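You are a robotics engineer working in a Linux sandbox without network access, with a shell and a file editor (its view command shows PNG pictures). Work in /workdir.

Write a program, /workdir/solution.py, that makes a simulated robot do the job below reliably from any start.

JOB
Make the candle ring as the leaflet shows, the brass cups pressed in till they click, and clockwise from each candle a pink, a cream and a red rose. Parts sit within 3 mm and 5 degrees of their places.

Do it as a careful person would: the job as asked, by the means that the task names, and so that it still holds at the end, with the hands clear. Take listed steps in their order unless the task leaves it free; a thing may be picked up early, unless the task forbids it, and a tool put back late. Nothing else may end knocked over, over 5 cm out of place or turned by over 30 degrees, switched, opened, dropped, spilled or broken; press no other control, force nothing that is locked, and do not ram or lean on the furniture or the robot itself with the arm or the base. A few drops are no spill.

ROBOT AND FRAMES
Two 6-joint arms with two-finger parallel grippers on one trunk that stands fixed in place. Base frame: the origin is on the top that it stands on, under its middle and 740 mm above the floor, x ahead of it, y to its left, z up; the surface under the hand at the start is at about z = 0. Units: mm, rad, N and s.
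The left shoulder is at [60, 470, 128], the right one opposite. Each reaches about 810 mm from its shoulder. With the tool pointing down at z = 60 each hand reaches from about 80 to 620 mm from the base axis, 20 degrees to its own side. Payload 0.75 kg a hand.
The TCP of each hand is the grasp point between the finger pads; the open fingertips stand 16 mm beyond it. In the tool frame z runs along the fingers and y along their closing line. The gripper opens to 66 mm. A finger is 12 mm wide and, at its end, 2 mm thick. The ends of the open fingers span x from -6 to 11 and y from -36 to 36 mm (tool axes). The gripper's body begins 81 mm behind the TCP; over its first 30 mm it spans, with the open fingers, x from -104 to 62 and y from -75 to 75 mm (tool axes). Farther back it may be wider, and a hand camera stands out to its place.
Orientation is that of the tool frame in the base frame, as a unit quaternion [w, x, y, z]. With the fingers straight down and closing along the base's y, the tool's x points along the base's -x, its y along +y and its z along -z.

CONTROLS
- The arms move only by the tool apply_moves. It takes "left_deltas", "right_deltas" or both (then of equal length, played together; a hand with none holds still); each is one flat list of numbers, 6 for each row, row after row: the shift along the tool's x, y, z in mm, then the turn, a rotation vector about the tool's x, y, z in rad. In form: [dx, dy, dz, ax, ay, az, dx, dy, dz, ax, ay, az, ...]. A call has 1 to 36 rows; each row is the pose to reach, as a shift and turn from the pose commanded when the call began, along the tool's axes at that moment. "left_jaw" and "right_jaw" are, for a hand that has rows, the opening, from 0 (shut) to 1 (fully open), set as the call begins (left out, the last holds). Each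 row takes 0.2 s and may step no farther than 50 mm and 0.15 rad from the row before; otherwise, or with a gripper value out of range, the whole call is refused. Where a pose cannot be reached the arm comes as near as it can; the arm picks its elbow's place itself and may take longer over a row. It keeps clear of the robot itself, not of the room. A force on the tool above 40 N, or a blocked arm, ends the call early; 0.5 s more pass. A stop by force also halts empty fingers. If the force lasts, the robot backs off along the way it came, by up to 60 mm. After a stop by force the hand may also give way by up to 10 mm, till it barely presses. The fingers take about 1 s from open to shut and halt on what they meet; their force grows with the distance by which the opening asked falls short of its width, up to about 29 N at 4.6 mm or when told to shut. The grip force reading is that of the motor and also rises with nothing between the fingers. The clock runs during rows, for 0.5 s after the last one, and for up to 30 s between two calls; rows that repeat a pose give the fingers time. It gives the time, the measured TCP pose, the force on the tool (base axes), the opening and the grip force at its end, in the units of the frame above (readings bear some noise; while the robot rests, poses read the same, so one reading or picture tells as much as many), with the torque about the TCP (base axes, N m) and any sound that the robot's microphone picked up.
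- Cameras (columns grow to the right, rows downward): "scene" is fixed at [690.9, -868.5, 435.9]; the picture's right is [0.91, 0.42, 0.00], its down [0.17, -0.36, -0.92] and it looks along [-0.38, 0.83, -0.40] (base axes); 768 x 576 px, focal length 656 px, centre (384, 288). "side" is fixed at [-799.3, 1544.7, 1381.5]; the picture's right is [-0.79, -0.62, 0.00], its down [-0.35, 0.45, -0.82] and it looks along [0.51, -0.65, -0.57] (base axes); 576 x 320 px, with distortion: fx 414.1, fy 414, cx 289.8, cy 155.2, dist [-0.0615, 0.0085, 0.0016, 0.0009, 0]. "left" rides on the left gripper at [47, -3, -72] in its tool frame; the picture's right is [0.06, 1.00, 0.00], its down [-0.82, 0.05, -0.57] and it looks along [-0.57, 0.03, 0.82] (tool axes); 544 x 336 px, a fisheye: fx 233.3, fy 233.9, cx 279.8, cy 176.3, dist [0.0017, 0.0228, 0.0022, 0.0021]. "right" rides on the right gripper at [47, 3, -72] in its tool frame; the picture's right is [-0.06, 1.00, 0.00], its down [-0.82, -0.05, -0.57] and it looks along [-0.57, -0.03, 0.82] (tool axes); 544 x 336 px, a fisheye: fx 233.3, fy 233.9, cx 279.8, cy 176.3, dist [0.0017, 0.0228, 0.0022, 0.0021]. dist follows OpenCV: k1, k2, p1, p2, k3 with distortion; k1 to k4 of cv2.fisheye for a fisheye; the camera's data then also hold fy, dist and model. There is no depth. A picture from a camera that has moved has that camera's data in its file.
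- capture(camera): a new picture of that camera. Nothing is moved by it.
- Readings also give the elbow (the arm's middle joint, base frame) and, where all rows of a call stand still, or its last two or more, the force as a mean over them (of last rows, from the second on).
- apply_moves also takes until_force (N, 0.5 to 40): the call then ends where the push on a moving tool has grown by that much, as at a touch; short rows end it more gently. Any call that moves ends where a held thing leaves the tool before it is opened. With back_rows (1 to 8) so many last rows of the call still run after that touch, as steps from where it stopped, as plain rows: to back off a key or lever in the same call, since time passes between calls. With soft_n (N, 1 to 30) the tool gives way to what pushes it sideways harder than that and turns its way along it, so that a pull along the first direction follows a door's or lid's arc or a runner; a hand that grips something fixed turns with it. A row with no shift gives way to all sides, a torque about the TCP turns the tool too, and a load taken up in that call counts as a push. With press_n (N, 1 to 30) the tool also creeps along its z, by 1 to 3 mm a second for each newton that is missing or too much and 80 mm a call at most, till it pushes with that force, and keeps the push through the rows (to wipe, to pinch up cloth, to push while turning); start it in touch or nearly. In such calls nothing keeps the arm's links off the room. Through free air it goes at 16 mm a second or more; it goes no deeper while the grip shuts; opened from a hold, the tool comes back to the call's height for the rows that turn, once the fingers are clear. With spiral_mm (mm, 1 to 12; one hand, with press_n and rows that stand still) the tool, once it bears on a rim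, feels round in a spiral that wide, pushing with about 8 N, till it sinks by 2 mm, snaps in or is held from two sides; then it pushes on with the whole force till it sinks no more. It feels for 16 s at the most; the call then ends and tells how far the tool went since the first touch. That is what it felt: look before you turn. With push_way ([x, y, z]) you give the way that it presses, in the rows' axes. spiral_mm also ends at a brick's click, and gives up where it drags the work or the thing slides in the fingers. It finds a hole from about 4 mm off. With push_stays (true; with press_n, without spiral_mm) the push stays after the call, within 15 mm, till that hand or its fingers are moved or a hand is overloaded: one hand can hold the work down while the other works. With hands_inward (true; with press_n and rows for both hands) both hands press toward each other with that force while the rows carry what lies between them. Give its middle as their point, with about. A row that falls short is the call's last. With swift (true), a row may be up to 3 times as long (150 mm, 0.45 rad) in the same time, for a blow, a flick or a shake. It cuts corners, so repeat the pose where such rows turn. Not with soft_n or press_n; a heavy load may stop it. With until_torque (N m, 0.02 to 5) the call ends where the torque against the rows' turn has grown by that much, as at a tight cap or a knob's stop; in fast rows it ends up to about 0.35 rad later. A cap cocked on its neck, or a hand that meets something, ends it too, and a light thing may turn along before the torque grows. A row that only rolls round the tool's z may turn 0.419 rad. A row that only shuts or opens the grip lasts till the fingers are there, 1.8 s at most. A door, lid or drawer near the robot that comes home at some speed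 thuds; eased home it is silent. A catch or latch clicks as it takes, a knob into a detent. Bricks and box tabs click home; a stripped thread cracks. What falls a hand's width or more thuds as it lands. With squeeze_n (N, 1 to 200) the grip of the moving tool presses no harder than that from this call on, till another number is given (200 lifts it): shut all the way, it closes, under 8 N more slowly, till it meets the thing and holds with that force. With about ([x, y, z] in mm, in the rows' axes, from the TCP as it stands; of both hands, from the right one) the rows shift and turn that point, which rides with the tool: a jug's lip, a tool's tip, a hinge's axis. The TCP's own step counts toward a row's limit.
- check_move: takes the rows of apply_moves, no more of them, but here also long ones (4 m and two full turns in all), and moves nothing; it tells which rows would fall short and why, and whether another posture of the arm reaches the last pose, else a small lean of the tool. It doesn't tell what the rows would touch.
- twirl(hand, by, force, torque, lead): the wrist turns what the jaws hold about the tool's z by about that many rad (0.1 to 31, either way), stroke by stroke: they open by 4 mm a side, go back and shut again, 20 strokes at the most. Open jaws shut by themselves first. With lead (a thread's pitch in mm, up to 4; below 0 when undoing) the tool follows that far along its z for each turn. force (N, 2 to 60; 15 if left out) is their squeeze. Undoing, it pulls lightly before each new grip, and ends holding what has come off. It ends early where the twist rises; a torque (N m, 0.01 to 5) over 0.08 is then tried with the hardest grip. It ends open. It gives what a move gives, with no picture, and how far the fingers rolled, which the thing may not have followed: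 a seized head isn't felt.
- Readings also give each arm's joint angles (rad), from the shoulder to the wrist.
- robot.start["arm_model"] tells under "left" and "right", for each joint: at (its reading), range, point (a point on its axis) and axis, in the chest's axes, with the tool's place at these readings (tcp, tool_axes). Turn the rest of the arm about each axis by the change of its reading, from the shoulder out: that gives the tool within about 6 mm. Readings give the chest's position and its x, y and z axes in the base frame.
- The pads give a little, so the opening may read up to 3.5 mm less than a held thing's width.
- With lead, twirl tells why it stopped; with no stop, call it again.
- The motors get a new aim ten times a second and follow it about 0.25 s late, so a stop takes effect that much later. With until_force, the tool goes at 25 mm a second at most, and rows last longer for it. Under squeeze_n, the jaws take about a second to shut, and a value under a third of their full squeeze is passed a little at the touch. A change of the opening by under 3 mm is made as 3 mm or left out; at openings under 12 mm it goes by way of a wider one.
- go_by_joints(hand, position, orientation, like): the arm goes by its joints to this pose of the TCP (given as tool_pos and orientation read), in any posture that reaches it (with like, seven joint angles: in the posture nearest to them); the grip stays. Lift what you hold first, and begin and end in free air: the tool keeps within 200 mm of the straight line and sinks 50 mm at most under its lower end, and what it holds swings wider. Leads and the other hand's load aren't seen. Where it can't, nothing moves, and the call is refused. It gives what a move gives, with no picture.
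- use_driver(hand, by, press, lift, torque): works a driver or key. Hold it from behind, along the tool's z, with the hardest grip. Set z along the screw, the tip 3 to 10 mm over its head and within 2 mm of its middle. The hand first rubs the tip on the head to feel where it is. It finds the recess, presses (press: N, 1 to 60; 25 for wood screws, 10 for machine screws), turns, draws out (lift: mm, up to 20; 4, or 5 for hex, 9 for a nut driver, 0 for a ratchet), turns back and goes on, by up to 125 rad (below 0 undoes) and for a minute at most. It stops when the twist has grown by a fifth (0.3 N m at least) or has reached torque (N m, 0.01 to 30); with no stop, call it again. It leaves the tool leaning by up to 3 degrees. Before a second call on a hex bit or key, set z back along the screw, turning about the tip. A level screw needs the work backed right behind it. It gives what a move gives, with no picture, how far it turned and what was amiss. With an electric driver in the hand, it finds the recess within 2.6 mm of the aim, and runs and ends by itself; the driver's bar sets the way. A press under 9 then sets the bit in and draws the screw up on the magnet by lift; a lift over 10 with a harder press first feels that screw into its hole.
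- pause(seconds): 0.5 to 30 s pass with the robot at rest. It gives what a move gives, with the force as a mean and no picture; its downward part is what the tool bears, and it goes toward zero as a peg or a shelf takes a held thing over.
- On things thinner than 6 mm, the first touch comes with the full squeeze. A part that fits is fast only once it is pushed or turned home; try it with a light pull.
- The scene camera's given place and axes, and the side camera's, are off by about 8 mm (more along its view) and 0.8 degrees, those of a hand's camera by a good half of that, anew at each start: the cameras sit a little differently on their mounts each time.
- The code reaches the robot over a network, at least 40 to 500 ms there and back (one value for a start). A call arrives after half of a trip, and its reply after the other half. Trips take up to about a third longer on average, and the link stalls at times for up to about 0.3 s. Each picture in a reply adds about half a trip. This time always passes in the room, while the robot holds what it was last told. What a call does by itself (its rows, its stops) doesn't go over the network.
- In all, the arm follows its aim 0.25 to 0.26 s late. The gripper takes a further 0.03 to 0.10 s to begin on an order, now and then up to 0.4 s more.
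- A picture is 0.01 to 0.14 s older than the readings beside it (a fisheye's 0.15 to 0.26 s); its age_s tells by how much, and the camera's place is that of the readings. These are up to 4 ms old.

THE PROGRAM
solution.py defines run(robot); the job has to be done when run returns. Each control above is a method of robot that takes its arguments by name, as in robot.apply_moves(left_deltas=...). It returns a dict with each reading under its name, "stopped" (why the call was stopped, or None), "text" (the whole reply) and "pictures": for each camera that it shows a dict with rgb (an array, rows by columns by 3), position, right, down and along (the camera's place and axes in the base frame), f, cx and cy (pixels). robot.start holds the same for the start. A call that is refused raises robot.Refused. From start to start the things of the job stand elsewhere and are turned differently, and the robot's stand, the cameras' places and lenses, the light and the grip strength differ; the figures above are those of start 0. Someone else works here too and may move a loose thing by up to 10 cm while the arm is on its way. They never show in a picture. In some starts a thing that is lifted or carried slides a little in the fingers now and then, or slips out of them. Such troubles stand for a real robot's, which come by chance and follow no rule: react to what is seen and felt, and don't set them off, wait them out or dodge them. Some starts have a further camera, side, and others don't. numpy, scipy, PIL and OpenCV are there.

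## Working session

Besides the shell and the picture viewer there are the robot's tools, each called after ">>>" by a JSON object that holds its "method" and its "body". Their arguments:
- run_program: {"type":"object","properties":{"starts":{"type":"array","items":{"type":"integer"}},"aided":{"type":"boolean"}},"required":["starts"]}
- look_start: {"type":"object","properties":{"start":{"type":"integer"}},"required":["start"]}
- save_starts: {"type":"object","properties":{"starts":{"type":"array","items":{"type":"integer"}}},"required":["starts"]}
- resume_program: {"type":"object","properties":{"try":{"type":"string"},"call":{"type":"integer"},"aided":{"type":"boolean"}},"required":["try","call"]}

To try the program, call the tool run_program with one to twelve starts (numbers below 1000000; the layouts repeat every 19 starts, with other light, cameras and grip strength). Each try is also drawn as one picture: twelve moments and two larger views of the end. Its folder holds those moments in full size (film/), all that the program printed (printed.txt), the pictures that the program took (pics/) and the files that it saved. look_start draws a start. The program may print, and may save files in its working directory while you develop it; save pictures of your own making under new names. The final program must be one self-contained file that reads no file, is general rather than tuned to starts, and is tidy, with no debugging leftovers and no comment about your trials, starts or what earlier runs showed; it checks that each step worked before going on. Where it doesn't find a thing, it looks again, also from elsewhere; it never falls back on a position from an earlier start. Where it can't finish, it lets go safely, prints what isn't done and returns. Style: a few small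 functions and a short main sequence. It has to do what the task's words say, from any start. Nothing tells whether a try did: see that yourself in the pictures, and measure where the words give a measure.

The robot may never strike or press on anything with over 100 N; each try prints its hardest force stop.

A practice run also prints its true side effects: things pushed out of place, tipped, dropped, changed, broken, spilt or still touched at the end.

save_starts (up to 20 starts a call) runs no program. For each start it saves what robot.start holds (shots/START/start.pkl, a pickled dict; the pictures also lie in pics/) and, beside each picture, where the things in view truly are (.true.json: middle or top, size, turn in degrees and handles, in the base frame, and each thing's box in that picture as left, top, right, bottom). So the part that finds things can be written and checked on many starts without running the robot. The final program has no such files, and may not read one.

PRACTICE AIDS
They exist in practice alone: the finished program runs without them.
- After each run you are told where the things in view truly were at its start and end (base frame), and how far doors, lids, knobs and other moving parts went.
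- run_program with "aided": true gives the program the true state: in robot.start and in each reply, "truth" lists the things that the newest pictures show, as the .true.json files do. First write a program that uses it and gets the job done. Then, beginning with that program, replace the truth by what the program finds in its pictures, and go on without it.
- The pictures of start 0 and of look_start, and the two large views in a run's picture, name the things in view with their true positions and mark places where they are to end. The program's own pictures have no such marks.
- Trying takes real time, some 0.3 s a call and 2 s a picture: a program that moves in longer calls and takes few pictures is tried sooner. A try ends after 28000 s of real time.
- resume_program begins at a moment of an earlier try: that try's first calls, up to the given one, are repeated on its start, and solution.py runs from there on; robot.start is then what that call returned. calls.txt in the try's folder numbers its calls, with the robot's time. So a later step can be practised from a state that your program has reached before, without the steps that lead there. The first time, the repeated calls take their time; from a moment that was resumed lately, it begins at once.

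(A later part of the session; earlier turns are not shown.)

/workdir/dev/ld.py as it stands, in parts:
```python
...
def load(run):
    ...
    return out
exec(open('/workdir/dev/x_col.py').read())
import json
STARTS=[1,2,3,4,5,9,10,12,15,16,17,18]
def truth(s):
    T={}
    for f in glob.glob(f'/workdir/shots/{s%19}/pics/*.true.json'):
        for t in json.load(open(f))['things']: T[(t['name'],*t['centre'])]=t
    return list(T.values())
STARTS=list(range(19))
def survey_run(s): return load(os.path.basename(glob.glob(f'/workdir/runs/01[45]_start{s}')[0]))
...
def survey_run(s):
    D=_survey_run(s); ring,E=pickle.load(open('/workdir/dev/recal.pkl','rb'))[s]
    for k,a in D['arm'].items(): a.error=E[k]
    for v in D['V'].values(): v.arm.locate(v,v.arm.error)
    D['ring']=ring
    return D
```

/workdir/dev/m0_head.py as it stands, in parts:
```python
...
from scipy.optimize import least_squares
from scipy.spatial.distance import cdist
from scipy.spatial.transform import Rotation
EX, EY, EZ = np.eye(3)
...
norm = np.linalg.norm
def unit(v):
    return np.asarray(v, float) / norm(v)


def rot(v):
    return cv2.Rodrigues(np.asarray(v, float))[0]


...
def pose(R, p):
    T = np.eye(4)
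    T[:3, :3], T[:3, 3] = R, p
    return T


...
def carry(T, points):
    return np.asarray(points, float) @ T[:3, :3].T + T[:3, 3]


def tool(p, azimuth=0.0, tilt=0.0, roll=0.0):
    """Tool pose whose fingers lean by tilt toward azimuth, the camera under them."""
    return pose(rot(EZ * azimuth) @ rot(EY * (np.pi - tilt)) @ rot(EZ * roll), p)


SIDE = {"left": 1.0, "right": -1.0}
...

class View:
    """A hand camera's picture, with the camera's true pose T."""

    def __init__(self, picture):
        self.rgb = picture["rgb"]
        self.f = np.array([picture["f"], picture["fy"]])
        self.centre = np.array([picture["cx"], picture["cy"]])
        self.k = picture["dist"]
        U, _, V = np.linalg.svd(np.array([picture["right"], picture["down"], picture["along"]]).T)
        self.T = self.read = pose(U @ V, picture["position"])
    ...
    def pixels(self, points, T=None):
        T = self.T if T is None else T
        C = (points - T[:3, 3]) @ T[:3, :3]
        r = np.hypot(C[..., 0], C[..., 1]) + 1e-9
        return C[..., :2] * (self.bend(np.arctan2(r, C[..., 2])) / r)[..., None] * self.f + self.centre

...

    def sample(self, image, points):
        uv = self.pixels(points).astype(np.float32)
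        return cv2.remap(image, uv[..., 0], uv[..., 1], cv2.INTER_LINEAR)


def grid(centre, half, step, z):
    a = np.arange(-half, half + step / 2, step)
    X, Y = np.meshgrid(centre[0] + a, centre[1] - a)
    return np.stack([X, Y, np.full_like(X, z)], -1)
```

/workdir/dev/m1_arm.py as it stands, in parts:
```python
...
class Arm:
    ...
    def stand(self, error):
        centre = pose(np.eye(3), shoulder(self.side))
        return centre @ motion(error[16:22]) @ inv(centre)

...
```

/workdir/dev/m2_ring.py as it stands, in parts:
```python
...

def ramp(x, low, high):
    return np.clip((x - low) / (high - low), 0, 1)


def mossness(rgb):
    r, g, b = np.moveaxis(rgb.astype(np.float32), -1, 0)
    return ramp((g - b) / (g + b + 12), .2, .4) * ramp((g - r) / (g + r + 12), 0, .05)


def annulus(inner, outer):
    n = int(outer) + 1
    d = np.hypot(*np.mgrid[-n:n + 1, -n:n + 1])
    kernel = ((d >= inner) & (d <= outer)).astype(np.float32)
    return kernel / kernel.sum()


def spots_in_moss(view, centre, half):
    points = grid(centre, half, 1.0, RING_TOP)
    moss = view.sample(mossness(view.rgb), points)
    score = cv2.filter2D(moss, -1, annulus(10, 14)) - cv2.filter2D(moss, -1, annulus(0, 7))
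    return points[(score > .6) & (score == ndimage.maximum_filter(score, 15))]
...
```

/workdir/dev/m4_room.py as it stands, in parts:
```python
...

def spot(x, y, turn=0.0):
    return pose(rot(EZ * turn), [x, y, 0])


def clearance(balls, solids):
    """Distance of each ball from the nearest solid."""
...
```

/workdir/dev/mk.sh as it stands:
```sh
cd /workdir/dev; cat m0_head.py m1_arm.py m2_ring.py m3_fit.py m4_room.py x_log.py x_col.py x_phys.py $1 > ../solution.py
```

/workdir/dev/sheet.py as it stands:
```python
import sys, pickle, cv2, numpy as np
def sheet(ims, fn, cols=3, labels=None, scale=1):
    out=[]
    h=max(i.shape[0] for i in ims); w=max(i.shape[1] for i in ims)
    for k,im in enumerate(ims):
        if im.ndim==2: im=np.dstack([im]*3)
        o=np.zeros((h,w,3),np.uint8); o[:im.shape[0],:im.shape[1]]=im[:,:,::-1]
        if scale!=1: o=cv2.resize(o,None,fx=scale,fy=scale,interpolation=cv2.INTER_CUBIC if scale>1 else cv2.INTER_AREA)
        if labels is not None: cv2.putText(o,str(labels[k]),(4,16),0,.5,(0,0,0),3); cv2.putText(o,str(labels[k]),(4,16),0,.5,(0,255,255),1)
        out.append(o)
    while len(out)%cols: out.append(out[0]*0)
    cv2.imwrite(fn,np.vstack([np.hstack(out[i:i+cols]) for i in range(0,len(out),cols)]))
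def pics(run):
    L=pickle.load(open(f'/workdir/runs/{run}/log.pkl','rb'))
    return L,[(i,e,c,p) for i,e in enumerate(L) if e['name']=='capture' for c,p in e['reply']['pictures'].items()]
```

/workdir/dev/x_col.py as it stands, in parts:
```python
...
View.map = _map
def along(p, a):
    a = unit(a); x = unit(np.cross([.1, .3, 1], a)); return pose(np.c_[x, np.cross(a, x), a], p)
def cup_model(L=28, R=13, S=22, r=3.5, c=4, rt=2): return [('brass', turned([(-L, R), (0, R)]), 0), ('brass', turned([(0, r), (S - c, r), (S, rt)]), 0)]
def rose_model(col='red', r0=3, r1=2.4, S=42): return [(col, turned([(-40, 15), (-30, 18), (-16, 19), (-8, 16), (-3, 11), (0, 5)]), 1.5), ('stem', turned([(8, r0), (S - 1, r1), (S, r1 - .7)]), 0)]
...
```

View /workdir/v/a.png

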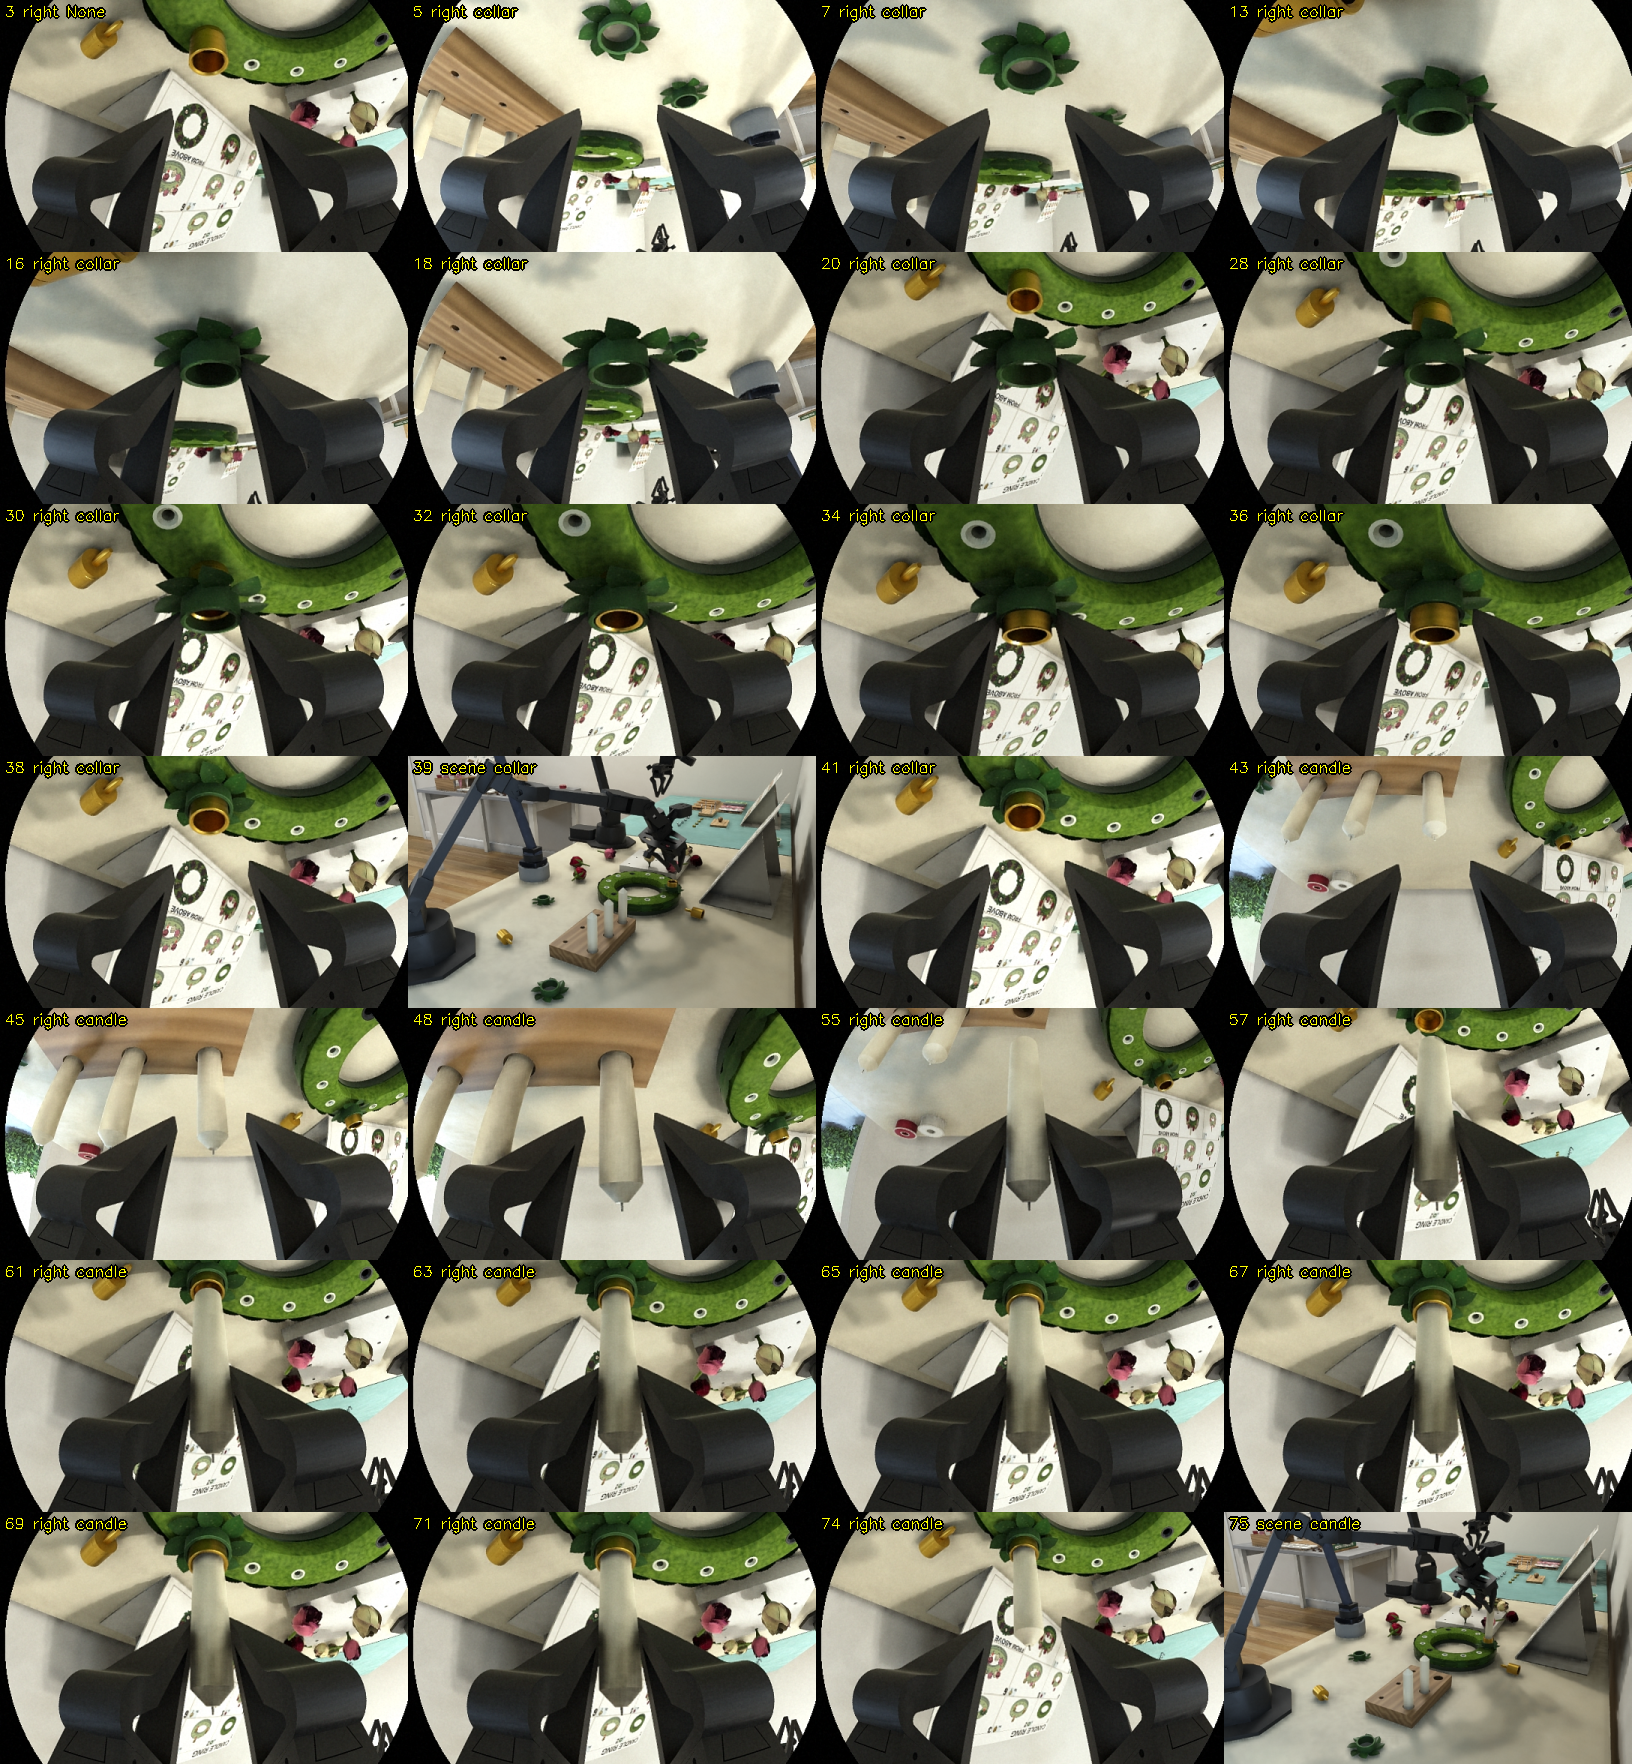

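```bash
cd /workdir/dev; cat > t.py <<'E'
from ld import *
ims=[]
D=load('012_start0'); V=D['V']
for i,c in ((5,(275,45)),(7,(285,90)),(18,(275,135)),(20,(275,125))):
    im=cv2.getRectSubPix(V[i].rgb,(160,160),c); ims.append((255*(cv2.resize(im,(400,400),interpolation=cv2.INTER_CUBIC)/255.)**.6).astype(np.uint8))
for s in (0,4,9,12):
    D=survey_run(s); T=truth(s); off=D['ring'][:2]-[t for t in T if 'ring' in t['name']][0]['centre'][:2]
    for t in [t for t in T if 'collar' in t['name']][:2]:
        c=np.array(t['centre'][:2])+off
        W=[v for v in D['V'].values() if norm(v.T[:2,3]-c)<200 and (lambda u:20<u[0]<520 and 20<u[1]<150)(v.pixels(np.r_[c,5]))]
        v=min(W,key=lambda v:norm(v.T[:2,3]-c)); print(t, norm(v.T[:2,3]-c))
        P=carry(spot(*c,np.radians(t['yaw'])),grid((0,0),40,.2,5)[:400,:400]); im=(255*(v.sample(v.rgb,P)/255.)**.6).astype(np.uint8)
        for r in (14,16.5,34.5): cv2.circle(im,(200,200),int(r*5),(255,0,0),1)
        ims.append(im)
sheet(ims,'/workdir/v/a.png',4)
E
python t.py
```

```text
{'name': 'leaf collar', 'centre': [138.0, -146.0, 8.0], 'size': [69.0, 69.0, 16.0], 'yaw': -147.0, 'tilt': 0, 'foot_top_z': [0.0, 16.0], 'box': [58, -51, 115, 12]} 61.324121842201215
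{'name': 'leaf collar', 'centre': [180.0, -266.0, 8.0], 'size': [69.0, 69.0, 16.0], 'yaw': 177.0, 'tilt': 0, 'foot_top_z': [0.0, 16.0], 'box': [24, -14, 68, 42]} 26.2410403070558
{'name': 'leaf collar', 'centre': [181.0, -195.0, 8.0], 'size': [69.0, 69.0, 16.0], 'yaw': -90.0, 'tilt': 0, 'foot_top_z': [0.0, 16.0], 'box': [38, -7, 87, 54]} 38.697945066605456
{'name': 'leaf collar', 'centre': [309.0, -431.0, 8.0], 'size': [69.0, 69.0, 16.0], 'yaw': 90.0, 'tilt': 0, 'foot_top_z': [0.0, 16.0], 'box': [4, 93, 29, 131]} 69.38576313734262
{'name': 'leaf collar', 'centre': [234.0, -199.0, 8.0], 'size': [69.0, 69.0, 16.0], 'yaw': -80.0, 'tilt': 0, 'foot_top_z': [0.0, 16.0], 'box': [37, 6, 85, 68]} 107.4652798229981
{'name': 'leaf collar', 'centre': [115.0, -37.0, 8.0], 'size': [69.0, 69.0, 16.0], 'yaw': 28.0, 'tilt': 0, 'foot_top_z': [0.0, 16.0], 'box': [91, -88, 165, -24]} 66.47371047663465
{'name': 'leaf collar', 'centre': [133.0, -207.0, 8.0], 'size': [69.0, 69.0, 16.0], 'yaw': -147.0, 'tilt': 0, 'foot_top_z': [0.0, 16.0]} 81.35225185675118
{'name': 'leaf collar', 'centre': [535.0, -309.0, 8.0], 'size': [69.0, 69.0, 16.0], 'yaw': -101.0, 'tilt': 0, 'foot_top_z': [0.0, 16.0], 'box': [52, 173, 76, 197]} 186.814276305432
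```

View /workdir/v/a.png

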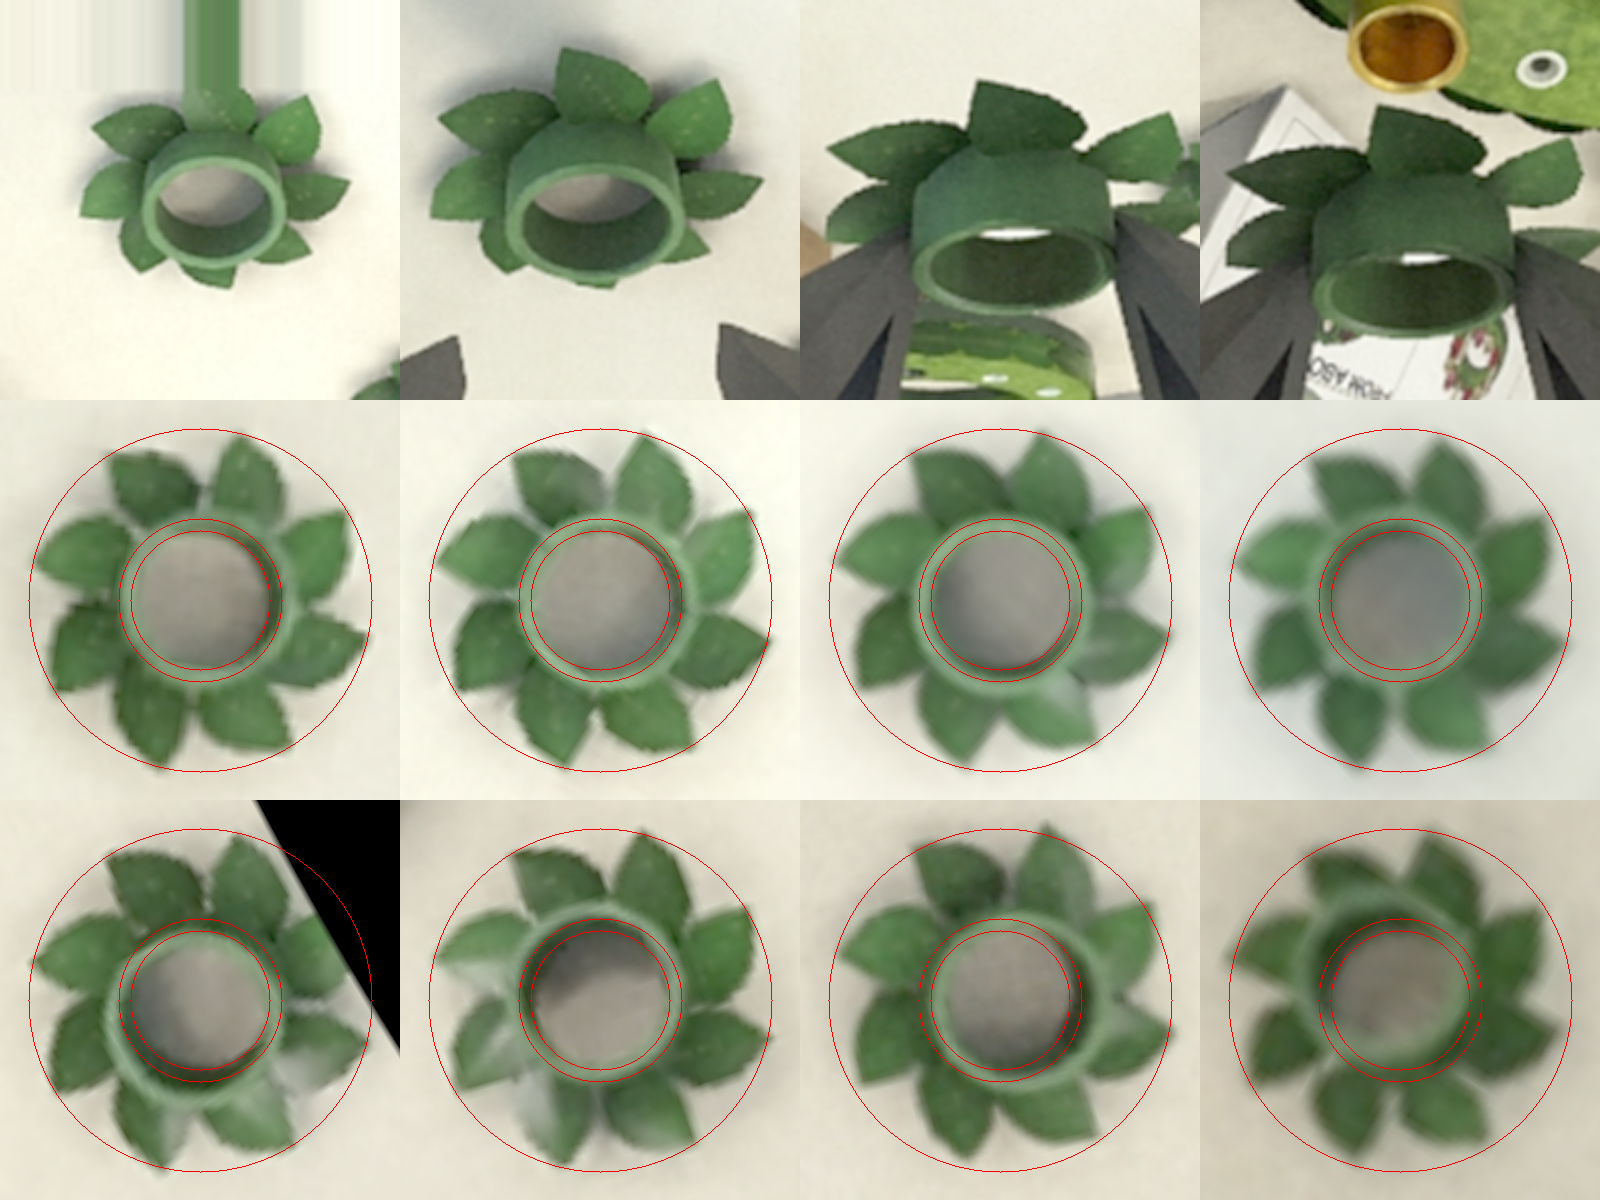

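```bash
cd /workdir/dev; rm -f ../v/a.png; cat > t.py <<'E'
from ld import *
# chroma of the other materials
acc={}
for s in STARTS:
    D=survey_run(s); V=list(D['V'].values()); T=truth(s); ring=D['ring']
    off=np.r_[ring[:2]-[t for t in T if 'ring' in t['name']][0]['centre'][:2],0]
    for side in SIDE:
        W=[v for v in V if v.arm.side==side]
        px=np.concatenate([v.rgb[:200:4,60:480:4].reshape(-1,3) for v in W]).astype(float)
        ok=(px.min(1)>60)&(px.max(1)<250); tint=np.exp(np.median(np.log(px[ok]/px[ok,1:2]),0)); L0=np.percentile(px[:,1],75)
        a=np.arange(24)*np.pi/12; circ=np.c_[np.cos(a),np.sin(a),0*a]
        P={'moss':np.r_[ring[:2],36]+110*circ}
        if side=='right':
            P['leaf']=np.concatenate([np.array(t['centre'])+off+[0,0,-3]+21*circ for t in T if 'collar' in t['name']])
            C=np.array([t['centre'] for t in T if 'candle' in t['name']])+off
            P['candle']=np.concatenate([C+[0,0,z] for z in (-20,0,20,40)])
            P['wood']=np.concatenate([C+[x,0,-33] for x in (-25,-35,-45)])
        else:
            P['stem']=np.array([np.array(t['centre'])+off+d*np.array([np.cos(np.radians(t['yaw']+90)),np.sin(np.radians(t['yaw']+90)),0]) for t in T if 'rose' in t['name'] and t['tilt']==90 for d in (10,20,30)]).reshape(-1,3)
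            P['table']=np.array([[x,y,0] for x in range(50,500,30) for y in range(0,550,30)],float)
        for k,p in P.items():
            for v in W:
                if not len(p): continue
                uv=v.pixels(p).round().astype(int); ok=(uv[:,0]>60)&(uv[:,0]<500)&(uv[:,1]>3)&(uv[:,1]<130)&(norm(p-v.T[:3,3],axis=1)<330)
                S=v.rgb[uv[ok,1],uv[ok,0]]/tint; r,g,b=S.T
                acc.setdefault(k+('*' if (s,side)==(18,'right') else ''),[]).append(np.c_[(r-g)/(r+g+12),(g-b)/(g+b+12),g/L0])
        f=W[0].rgb[200:300,150:180].reshape(-1,3)/tint; r,g,b=f.T
        f=np.concatenate([v.rgb[230:300,110:150].reshape(-1,3) for v in W])/tint; r,g,b=f.T
        acc.setdefault('finger'+('*' if (s,side)==(18,'right') else ''),[]).append(np.c_[(r-g)/(r+g+12),(g-b)/(g+b+12),g/L0])
for k,x in acc.items():
    x=np.concatenate(x); print(k,len(x),*[n+str(np.percentile(x[:,i],[5,25,50,75,95])) for i,n in enumerate('abL')])
E
python t.py
```

```text
moss 3125 a[-0.17 -0.15 -0.14 -0.14 -0.13] b[0.38 0.41 0.44 0.46 0.5 ] L[0.36 0.49 0.55 0.6  0.66]
stem 778 a[-0.11 -0.1  -0.09 -0.07 -0.02] b[0.1  0.27 0.34 0.39 0.46] L[0.42 0.53 0.59 0.65 0.78]
table 10528 a[-0.15 -0.01 -0.    0.01  0.03] b[-0.05 -0.01  0.    0.02  0.42] L[0.27 0.63 0.92 1.03 1.13]
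finger 2072000 a[-0.06 -0.03 -0.01  0.    0.03] b[-0.1  -0.05 -0.03 -0.    0.04] L[0.1  0.13 0.16 0.25 0.93]
leaf 2346 a[-0.29 -0.25 -0.22 -0.17 -0.08] b[0.07 0.17 0.25 0.3  0.36] L[0.18 0.23 0.28 0.35 0.53]
candle 440 a[-0.02 -0.01  0.    0.01  0.02] b[-0.02 -0.01  0.01  0.03  0.05] L[0.75 0.87 0.96 1.06 1.13]
wood 224 a[0.03 0.08 0.09 0.1  0.11] b[0.01 0.08 0.1  0.11 0.14] L[0.45 0.53 0.58 0.62 0.71]
moss* 37 a[-0.15 -0.13 -0.12 -0.11 -0.06] b[0.35 0.39 0.42 0.44 0.47] L[0.78 0.87 0.94 1.   1.  ]
leaf* 132 a[-0.25 -0.22 -0.2  -0.16 -0.06] b[0.07 0.19 0.25 0.3  0.32] L[0.32 0.39 0.46 0.56 0.84]
candle* 18 a[-0.02 -0.02 -0.02 -0.02 -0.02] b[-0.07 -0.07 -0.07 -0.05  0.  ] L[1. 1. 1. 1. 1.]
wood* 15 a[-0.02  0.01  0.05  0.09  0.11] b[0.08 0.1  0.11 0.12 0.15] L[0.65 0.78 0.87 0.93 0.99]
finger* 56000 a[-0.07 -0.03 -0.02  0.    0.03] b[-0.12 -0.07 -0.05 -0.03  0.05] L[0.22 0.3  0.42 0.63 1.  ]
```

```bash
cd /workdir/dev; python - <<'E'
s=open('m0_head.py').read()
s=s.replace('''def tool(p, az''','''def ramp(x, low, high):
    return np.clip((x - low) / (high - low), 0, 1)


def heading(angle):
    return np.stack([np.cos(angle), np.sin(angle), 0 * angle], -1)


def spot(x, y, turn=0.0):
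    return pose(rot(EZ * turn), [x, y, 0])


def along(p, axis, up=EZ):
    """A frame at p with its z along the axis and its x as near to up as can be."""
    axis = unit(axis)
    x = unit(up - axis * (axis @ up) + np.cross(axis, EY) * 1e-6)
    return pose(np.c_[x, np.cross(axis, x), axis], p)


def tool(p, az''',1)
s=s.replace('''class View:
''','''# Hue, its leeway (both in degrees) and the least and greatest saturation, with the table as neutral.
COLOURS = {"red": (-30, 35, .55, 9), "pink": (-26, 30, .16, .6), "cream": (76, 20, .06, .27), "brass": (72, 20, .3, 9),
           "green": (106, 14, .2, 9), "leaf": (137, 19, .14, 9), "wood": (46, 18, .07, .3), "white": (-104, 40, .035, .14)}


class View:
''',1)
s=s.replace('''    def sample(self, image, points):
        uv = self.pixels(points).astype(np.float32)
        return cv2.remap(image, uv[..., 0], uv[..., 1], cv2.INTER_LINEAR)
''','''    def sample(self, image, points):
        uv = self.pixels(points).astype(np.float32).reshape(-1, points.shape[-2], 2)
        return cv2.remap(image, uv, None, cv2.INTER_LINEAR).reshape(points.shape[:-1] + image.shape[2:])

    def maps(self, *names):
        """How much each pixel shows each of the named things, from 0 to 1."""
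        tint, level = self.arm.tint, self.arm.level
        r, g, b = cv2.split(np.minimum(self.rgb / tint, 255 / tint.max()).astype(np.float32))
        strength, hue = cv2.cartToPolar((r - g) / (r + g + 12), (g - b) / (g + b + 12), angleInDegrees=True)
        light = np.maximum(r, g) / level

        def one(name):
            if name == "light":
                return light
            if name == "scene":
                fingers = self.arm.fingers if self.gap > 62 else 0
                return np.maximum(ramp(light, .25, .33), ramp(strength, .12, .2)) * (1 - fingers)
            if name.startswith("not "):
                return 1 - one(name[4:])
            middle, leeway, low, high = COLOURS[name]
            return (ramp(abs((hue - middle + 180) % 360 - 180), leeway + 5, leeway - 5)
                    * ramp(strength, low * .65, low * 1.35) * ramp(strength, high * 1.15, high * .85))

        return np.dstack([one(name) for name in names]).astype(np.float32)
''',1)
open('m0_head.py','w').write(s)
s=open('m2_ring.py').read()
s=s.replace('''def ramp(x, low, high):
    return np.clip((x - low) / (high - low), 0, 1)


''','')
open('m2_ring.py','w').write(s)
s=open('m4_room.py').read()
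s=s.replace('''def spot(x, y, turn=0.0):
    return pose(rot(EZ * turn), [x, y, 0])


''','')
open('m4_room.py','w').write(s)
s=open('x_col.py').read()
s=s.replace(s[s.index('def along'):s.index('def cup_model')],'')
open('x_col.py','w').write(s)
E
cat > m5_see.py <<'E'


def balance(arm, views):
    """Learn a camera's colour cast and exposure from the table, and where its open fingers stand."""
    pictures = np.array([view.rgb for view in views if view.arm is arm])
    table = pictures[:, :200:4, 60:480:4].reshape(-1, 3).astype(float)
    fair = table[(table.min(1) > 50) & (table.max(1) < 250)]
    arm.tint, arm.level = np.median(fair / fair[:, 1:2], axis=0), np.percentile(table[:, 1], 75)
    arm.trust = .25 if arm.level > 250 else 1.0
    dark = np.sort(pictures[..., 1], axis=0)[-2] < .7 * arm.level
    arm.fingers = cv2.dilate(dark.astype(np.float32), np.ones((5, 5)))


def vote(views, names, points, hidden_by=None):
    """For each point and name, the share of the views that show that thing there."""
    total, weight = np.zeros(points.shape[:-1] + (len(names),), np.float32), np.full(points.shape[:-1] + (1,), .3, np.float32)
    for view in views:
        near = view.arm.trust * ramp(norm(points - view.T[:3, 3], axis=-1), 620, 200) ** 2
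        part = near.reshape(len(points), -1).any(1)
        if part.any():
            maps = view.maps(*names, "scene")
            seen = maps[..., -1:] * (view.maps("not " + hidden_by) if hidden_by else 1)
            S = view.sample(np.dstack([maps[..., :-1] * seen, seen]), points[part]) * near[part][..., None]
            total[part] += S[..., :-1]
            weight[part] += S[..., -1:]
    return np.moveaxis(total / weight, -1, 0)


def lattice(low, high, step):
    return np.stack(np.meshgrid(*[np.arange(a, b + 1e-3, step) for a, b in zip(low, high)], indexing="ij"), -1)


def ball_mean(volume, step, inner, outer):
    n = int(outer / step)
    d = norm(lattice([-n] * 3, [n] * 3, 1), axis=-1) * step
    kernel = ((d >= inner) & (d <= outer)).astype(np.float32)
    return fftconvolve(volume, kernel / kernel.sum(), "same")


def peaks(score, least, apart):
    found = np.argwhere((score > least) & (score == ndimage.maximum_filter(score, apart)))
    return sorted(map(tuple, found), key=lambda at: -score[at])


def spike_direction(views, kind, centre):
    """The way in which the stem or spike stands out from a part's body, and how clearly."""
    points = lattice(centre - 66, centre + 66, 3)
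    thin = vote(views, [kind.spike_colour], points, kind.colour if kind.colour != kind.spike_colour else None)[0]
    thin = ndimage.gaussian_filter(thin, .7) - ndimage.gaussian_filter(thin, 2.5)
    k = np.arange(1500)
    up = 1 - (k + .5) / 750
    ways = heading(k * 2.39996) * np.sqrt(1 - up ** 2)[:, None] + EZ * up[:, None]
    line = ways[:, None] * (kind.middle + np.linspace(.15, .9, 10) * kind.spike)[:, None]
    score = ndimage.map_coordinates(thin, (line.T + 66) / 3, order=1).mean(0) * (line[:, -1, 2] + centre[2] > -2)
    return ways[score.argmax()], score.max()
E
sed -i 's/^from scipy.spatial.distance/from scipy.signal import fftconvolve\nfrom scipy.spatial.distance/' m0_head.py
cat >> ld.py <<'E'
_survey_run2=survey_run
def survey_run(s):
    D=_survey_run2(s); D['views']=list(D['V'].values())
    for a in D['arm'].values(): balance(a,D['views'])
    T=truth(s); D['off']=np.r_[D['ring'][:2]-[t for t in T if 'ring' in t['name']][0]['centre'][:2],0]; D['truth']=T
    return D
E
cat > t.py <<'E'
from ld import *
import time
ims=[]
for s in map(int,sys.argv[1:]):
    D=survey_run(s); V=D['views']
    t=time.time(); P=lattice((-70,-640,-8),(680,620,100),4); names=['red','pink','cream','brass','leaf']
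    vol=vote(V,names,P); print(time.time()-t)
    for n,v in zip(names,vol):
        R=20 if n!='brass' else 14
        sc=ball_mean(v,4,0,R-3)-ball_mean(v,4,R+3,R+9)
        print(s,n,[(P[at].astype(int).tolist(),round(float(sc[at]),2)) for at in peaks(sc,.12,7)[:6]])
    print(time.time()-t)
    z=8
    ims.append((np.dstack([vol[0]+vol[1]+vol[2]+vol[3],vol[2]+vol[4]+.5*vol[3],vol[1]+vol[2]]).reshape(*P.shape[:2],3,-1)[::-1,::-1,:,z]*255).clip(0,255).astype(np.uint8))
sheet(ims,'/workdir/v/a.png',2,scale=2)
E
python t.py 4 18 16 2
```

```text
Traceback (most recent call last):
  File "/workdir/dev/t.py", line 7, in <module>
    vol=vote(V,names,P); print(time.time()-t)
  File "/workdir/dev/m5_see.py", line 23, in vote
    S = view.sample(np.dstack([maps[..., :-1] * seen, seen]), points[part]) * near[part][..., None]
        ~~~~~~~~~~~^^^^^^^^^^^^^^^^^^^^^^^^^^^^^^^^^^^^^^^^^^^^^^^^^^^^^^^^
  File "/workdir/dev/m0_head.py", line 155, in sample
    return cv2.remap(image, uv, None, cv2.INTER_LINEAR).reshape(points.shape[:-1] + image.shape[2:])
           ~~~~~~~~~^^^^^^^^^^^^^^^^^^^^^^^^^^^^^^^^^^^
cv2.error: OpenCV(4.12.0) /io/opencv/modules/imgproc/src/imgwarp.cpp:1713: error: (-215:Assertion failed) dst.cols < SHRT_MAX && dst.rows < SHRT_MAX && src.cols < SHRT_MAX && src.rows < SHRT_MAX in function 'remap'
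```

View /workdir/v/a.png

```text
The path /workdir/v/a.png does not exist. Please provide a valid path.
```

```bash
cd /workdir/dev; python - <<'E'
s=open('m0_head.py').read()
s=s.replace('''        uv = self.pixels(points).astype(np.float32).reshape(-1, points.shape[-2], 2)
        return cv2.remap(image, uv, None, cv2.INTER_LINEAR).reshape(points.shape[:-1] + image.shape[2:])
''','''        uv = self.pixels(points.reshape(-1, 3)).astype(np.float32)
        rows = np.pad(uv, [(0, -len(uv) % 256), (0, 0)]).reshape(-1, 256, 2)
        values = cv2.remap(image, rows, None, cv2.INTER_LINEAR).reshape(rows.size // 2, -1)
        return values[:len(uv)].reshape(points.shape[:-1] + image.shape[2:])
''')
open('m0_head.py','w').write(s)
s=open('m5_see.py').read()
old=s[s.index('def vote'):s.index('def lattice')]
new='''def vote(views, names, points, hidden_by=None):
    """For each name and point, the share of the views that show that thing there."""
    flat = points.reshape(-1, 3).astype(np.float32)
    sums = np.zeros((len(flat), len(names) + 1), np.float32)
    for view in views:
        distance = cdist(flat, view.T[None, :3, 3]).astype(np.float32)
        near = np.flatnonzero(distance < 560)
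        if len(near):
            seen = view.maps("scene") * (view.maps("not " + hidden_by) if hidden_by else 1) * view.arm.trust
            shown = view.sample(np.dstack([view.maps(*names) * seen, seen]), flat[near])
            sums[near] += shown * ramp(distance[near], 620, 200) ** 2
    return (sums[:, :-1] / (sums[:, -1:] + .1)).T.reshape(len(names), *points.shape[:-1])


'''
open('m5_see.py','w').write(s.replace(old,new))
E
python t.py 4 18 16 2
```

```text
12.860449314117432
4 red [([170, 44, 24], 0.64), ([290, 472, 24], 0.6), ([438, 476, 24], 0.57), ([282, 472, 84], 0.21), ([666, -492, 60], 0.15), ([666, -520, 56], 0.14)]
4 pink [([78, 244, 28], 0.6), ([178, 224, 28], 0.58), ([470, 200, 24], 0.56), ([670, -504, 16], 0.35), ([618, -488, 88], 0.31), ([666, -516, 56], 0.3)]
4 cream [([370, 136, 36], 0.47), ([482, 336, 8], 0.46), ([474, 332, 28], 0.45), ([478, 280, 36], 0.41), ([498, 272, 8], 0.41), ([466, 300, 84], 0.28)]
4 brass [([546, -140, 12], 0.55), ([314, -220, 4], 0.55), ([446, -404, 16], 0.47), ([390, -424, 92], 0.15), ([494, -92, 64], 0.14), ([522, -152, 72], 0.14)]
4 leaf [([562, -320, 4], 0.38), ([294, -416, 4], 0.37), ([162, -184, 4], 0.37), ([178, -176, 4], 0.36), ([306, -452, 4], 0.35), ([578, -288, 4], 0.32)]
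13.777881622314453
11.322721481323242
18 red [([482, 192, 28], 0.62), ([478, 436, 28], 0.62), ([374, 240, 28], 0.55), ([458, 436, 84], 0.27), ([482, 192, 88], 0.18), ([474, 384, 84], 0.15)]
18 pink [([290, 444, 52], 0.58), ([46, 324, 32], 0.54), ([26, 332, 8], 0.51), ([186, -40, 8], 0.5), ([670, -404, 20], 0.28), ([666, -400, 60], 0.24)]
18 cream [([106, 244, 8], 0.46), ([394, 520, 8], 0.45), ([390, 516, 32], 0.4), ([274, 592, 4], 0.38), ([274, 576, 36], 0.33), ([-58, -364, 52], 0.27)]
18 brass [([574, -20, 0], 0.51), ([402, -360, 0], 0.41), ([466, -320, 4], 0.37), ([546, 44, 88], 0.14)]
18 leaf [([246, -80, 4], 0.37), ([230, -200, 4], 0.36), ([182, -300, 12], 0.33), ([282, -92, 4], 0.33), ([266, -200, 4], 0.31), ([186, -332, 4], 0.29)]
12.16774606704712
12.368505477905273
16 red [([38, 152, 28], 0.61), ([426, 264, 28], 0.54), ([382, 148, 48], 0.35), ([418, 288, 72], 0.16), ([662, -552, 24], 0.15), ([666, -592, 8], 0.14)]
16 pink [([210, 212, 68], 0.6), ([270, 372, 28], 0.56), ([446, 172, 28], 0.55), ([662, -592, 4], 0.39), ([374, 140, 52], 0.32), ([638, -552, 8], 0.29)]
16 cream [([102, 16, 28], 0.53), ([102, 320, 28], 0.46), ([286, 144, 64], 0.43), ([134, 356, 84], 0.33), ([-58, 312, 84], 0.26), ([-58, 84, 88], 0.26)]
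16 brass [([442, -264, 4], 0.52), ([562, -220, 4], 0.42), ([214, -216, 4], 0.38), ([526, -172, 48], 0.15), ([402, -240, 60], 0.14), ([222, -288, 92], 0.13)]
16 leaf [([82, -312, 4], 0.43), ([202, -308, 4], 0.35), ([74, -92, 4], 0.34), ([102, -92, 4], 0.34), ([102, -120, 4], 0.33), ([238, -324, 4], 0.31)]
13.344935894012451
10.976482629776001
2 red [([482, 408, 28], 0.64), ([74, 64, 24], 0.59), ([38, 232, 20], 0.54), ([470, 412, 84], 0.18), ([474, 364, 84], 0.16), ([666, -516, 56], 0.15)]
2 pink [([198, 348, 28], 0.57), ([378, 408, 24], 0.56), ([470, 312, 24], 0.53), ([474, 312, 8], 0.53), ([670, -500, 20], 0.33), ([618, -488, 88], 0.31)]
2 cream [([330, 192, 60], 0.5), ([486, 216, 32], 0.47), ([238, 396, 28], 0.45), ([230, 392, 8], 0.42), ([-58, -336, 44], 0.24), ([238, 412, 88], 0.23)]
2 brass [([274, -324, 4], 0.56), ([650, -164, 8], 0.56), ([498, -420, 12], 0.47), ([618, -200, 48], 0.27), ([266, -364, 88], 0.23), ([594, -120, 56], 0.18)]
2 leaf [([186, -200, 4], 0.37), ([186, -60, 4], 0.36), ([202, -52, 4], 0.35), ([290, -428, 4], 0.35), ([286, -456, 4], 0.34), ([318, -456, 4], 0.34)]
11.793774366378784
```

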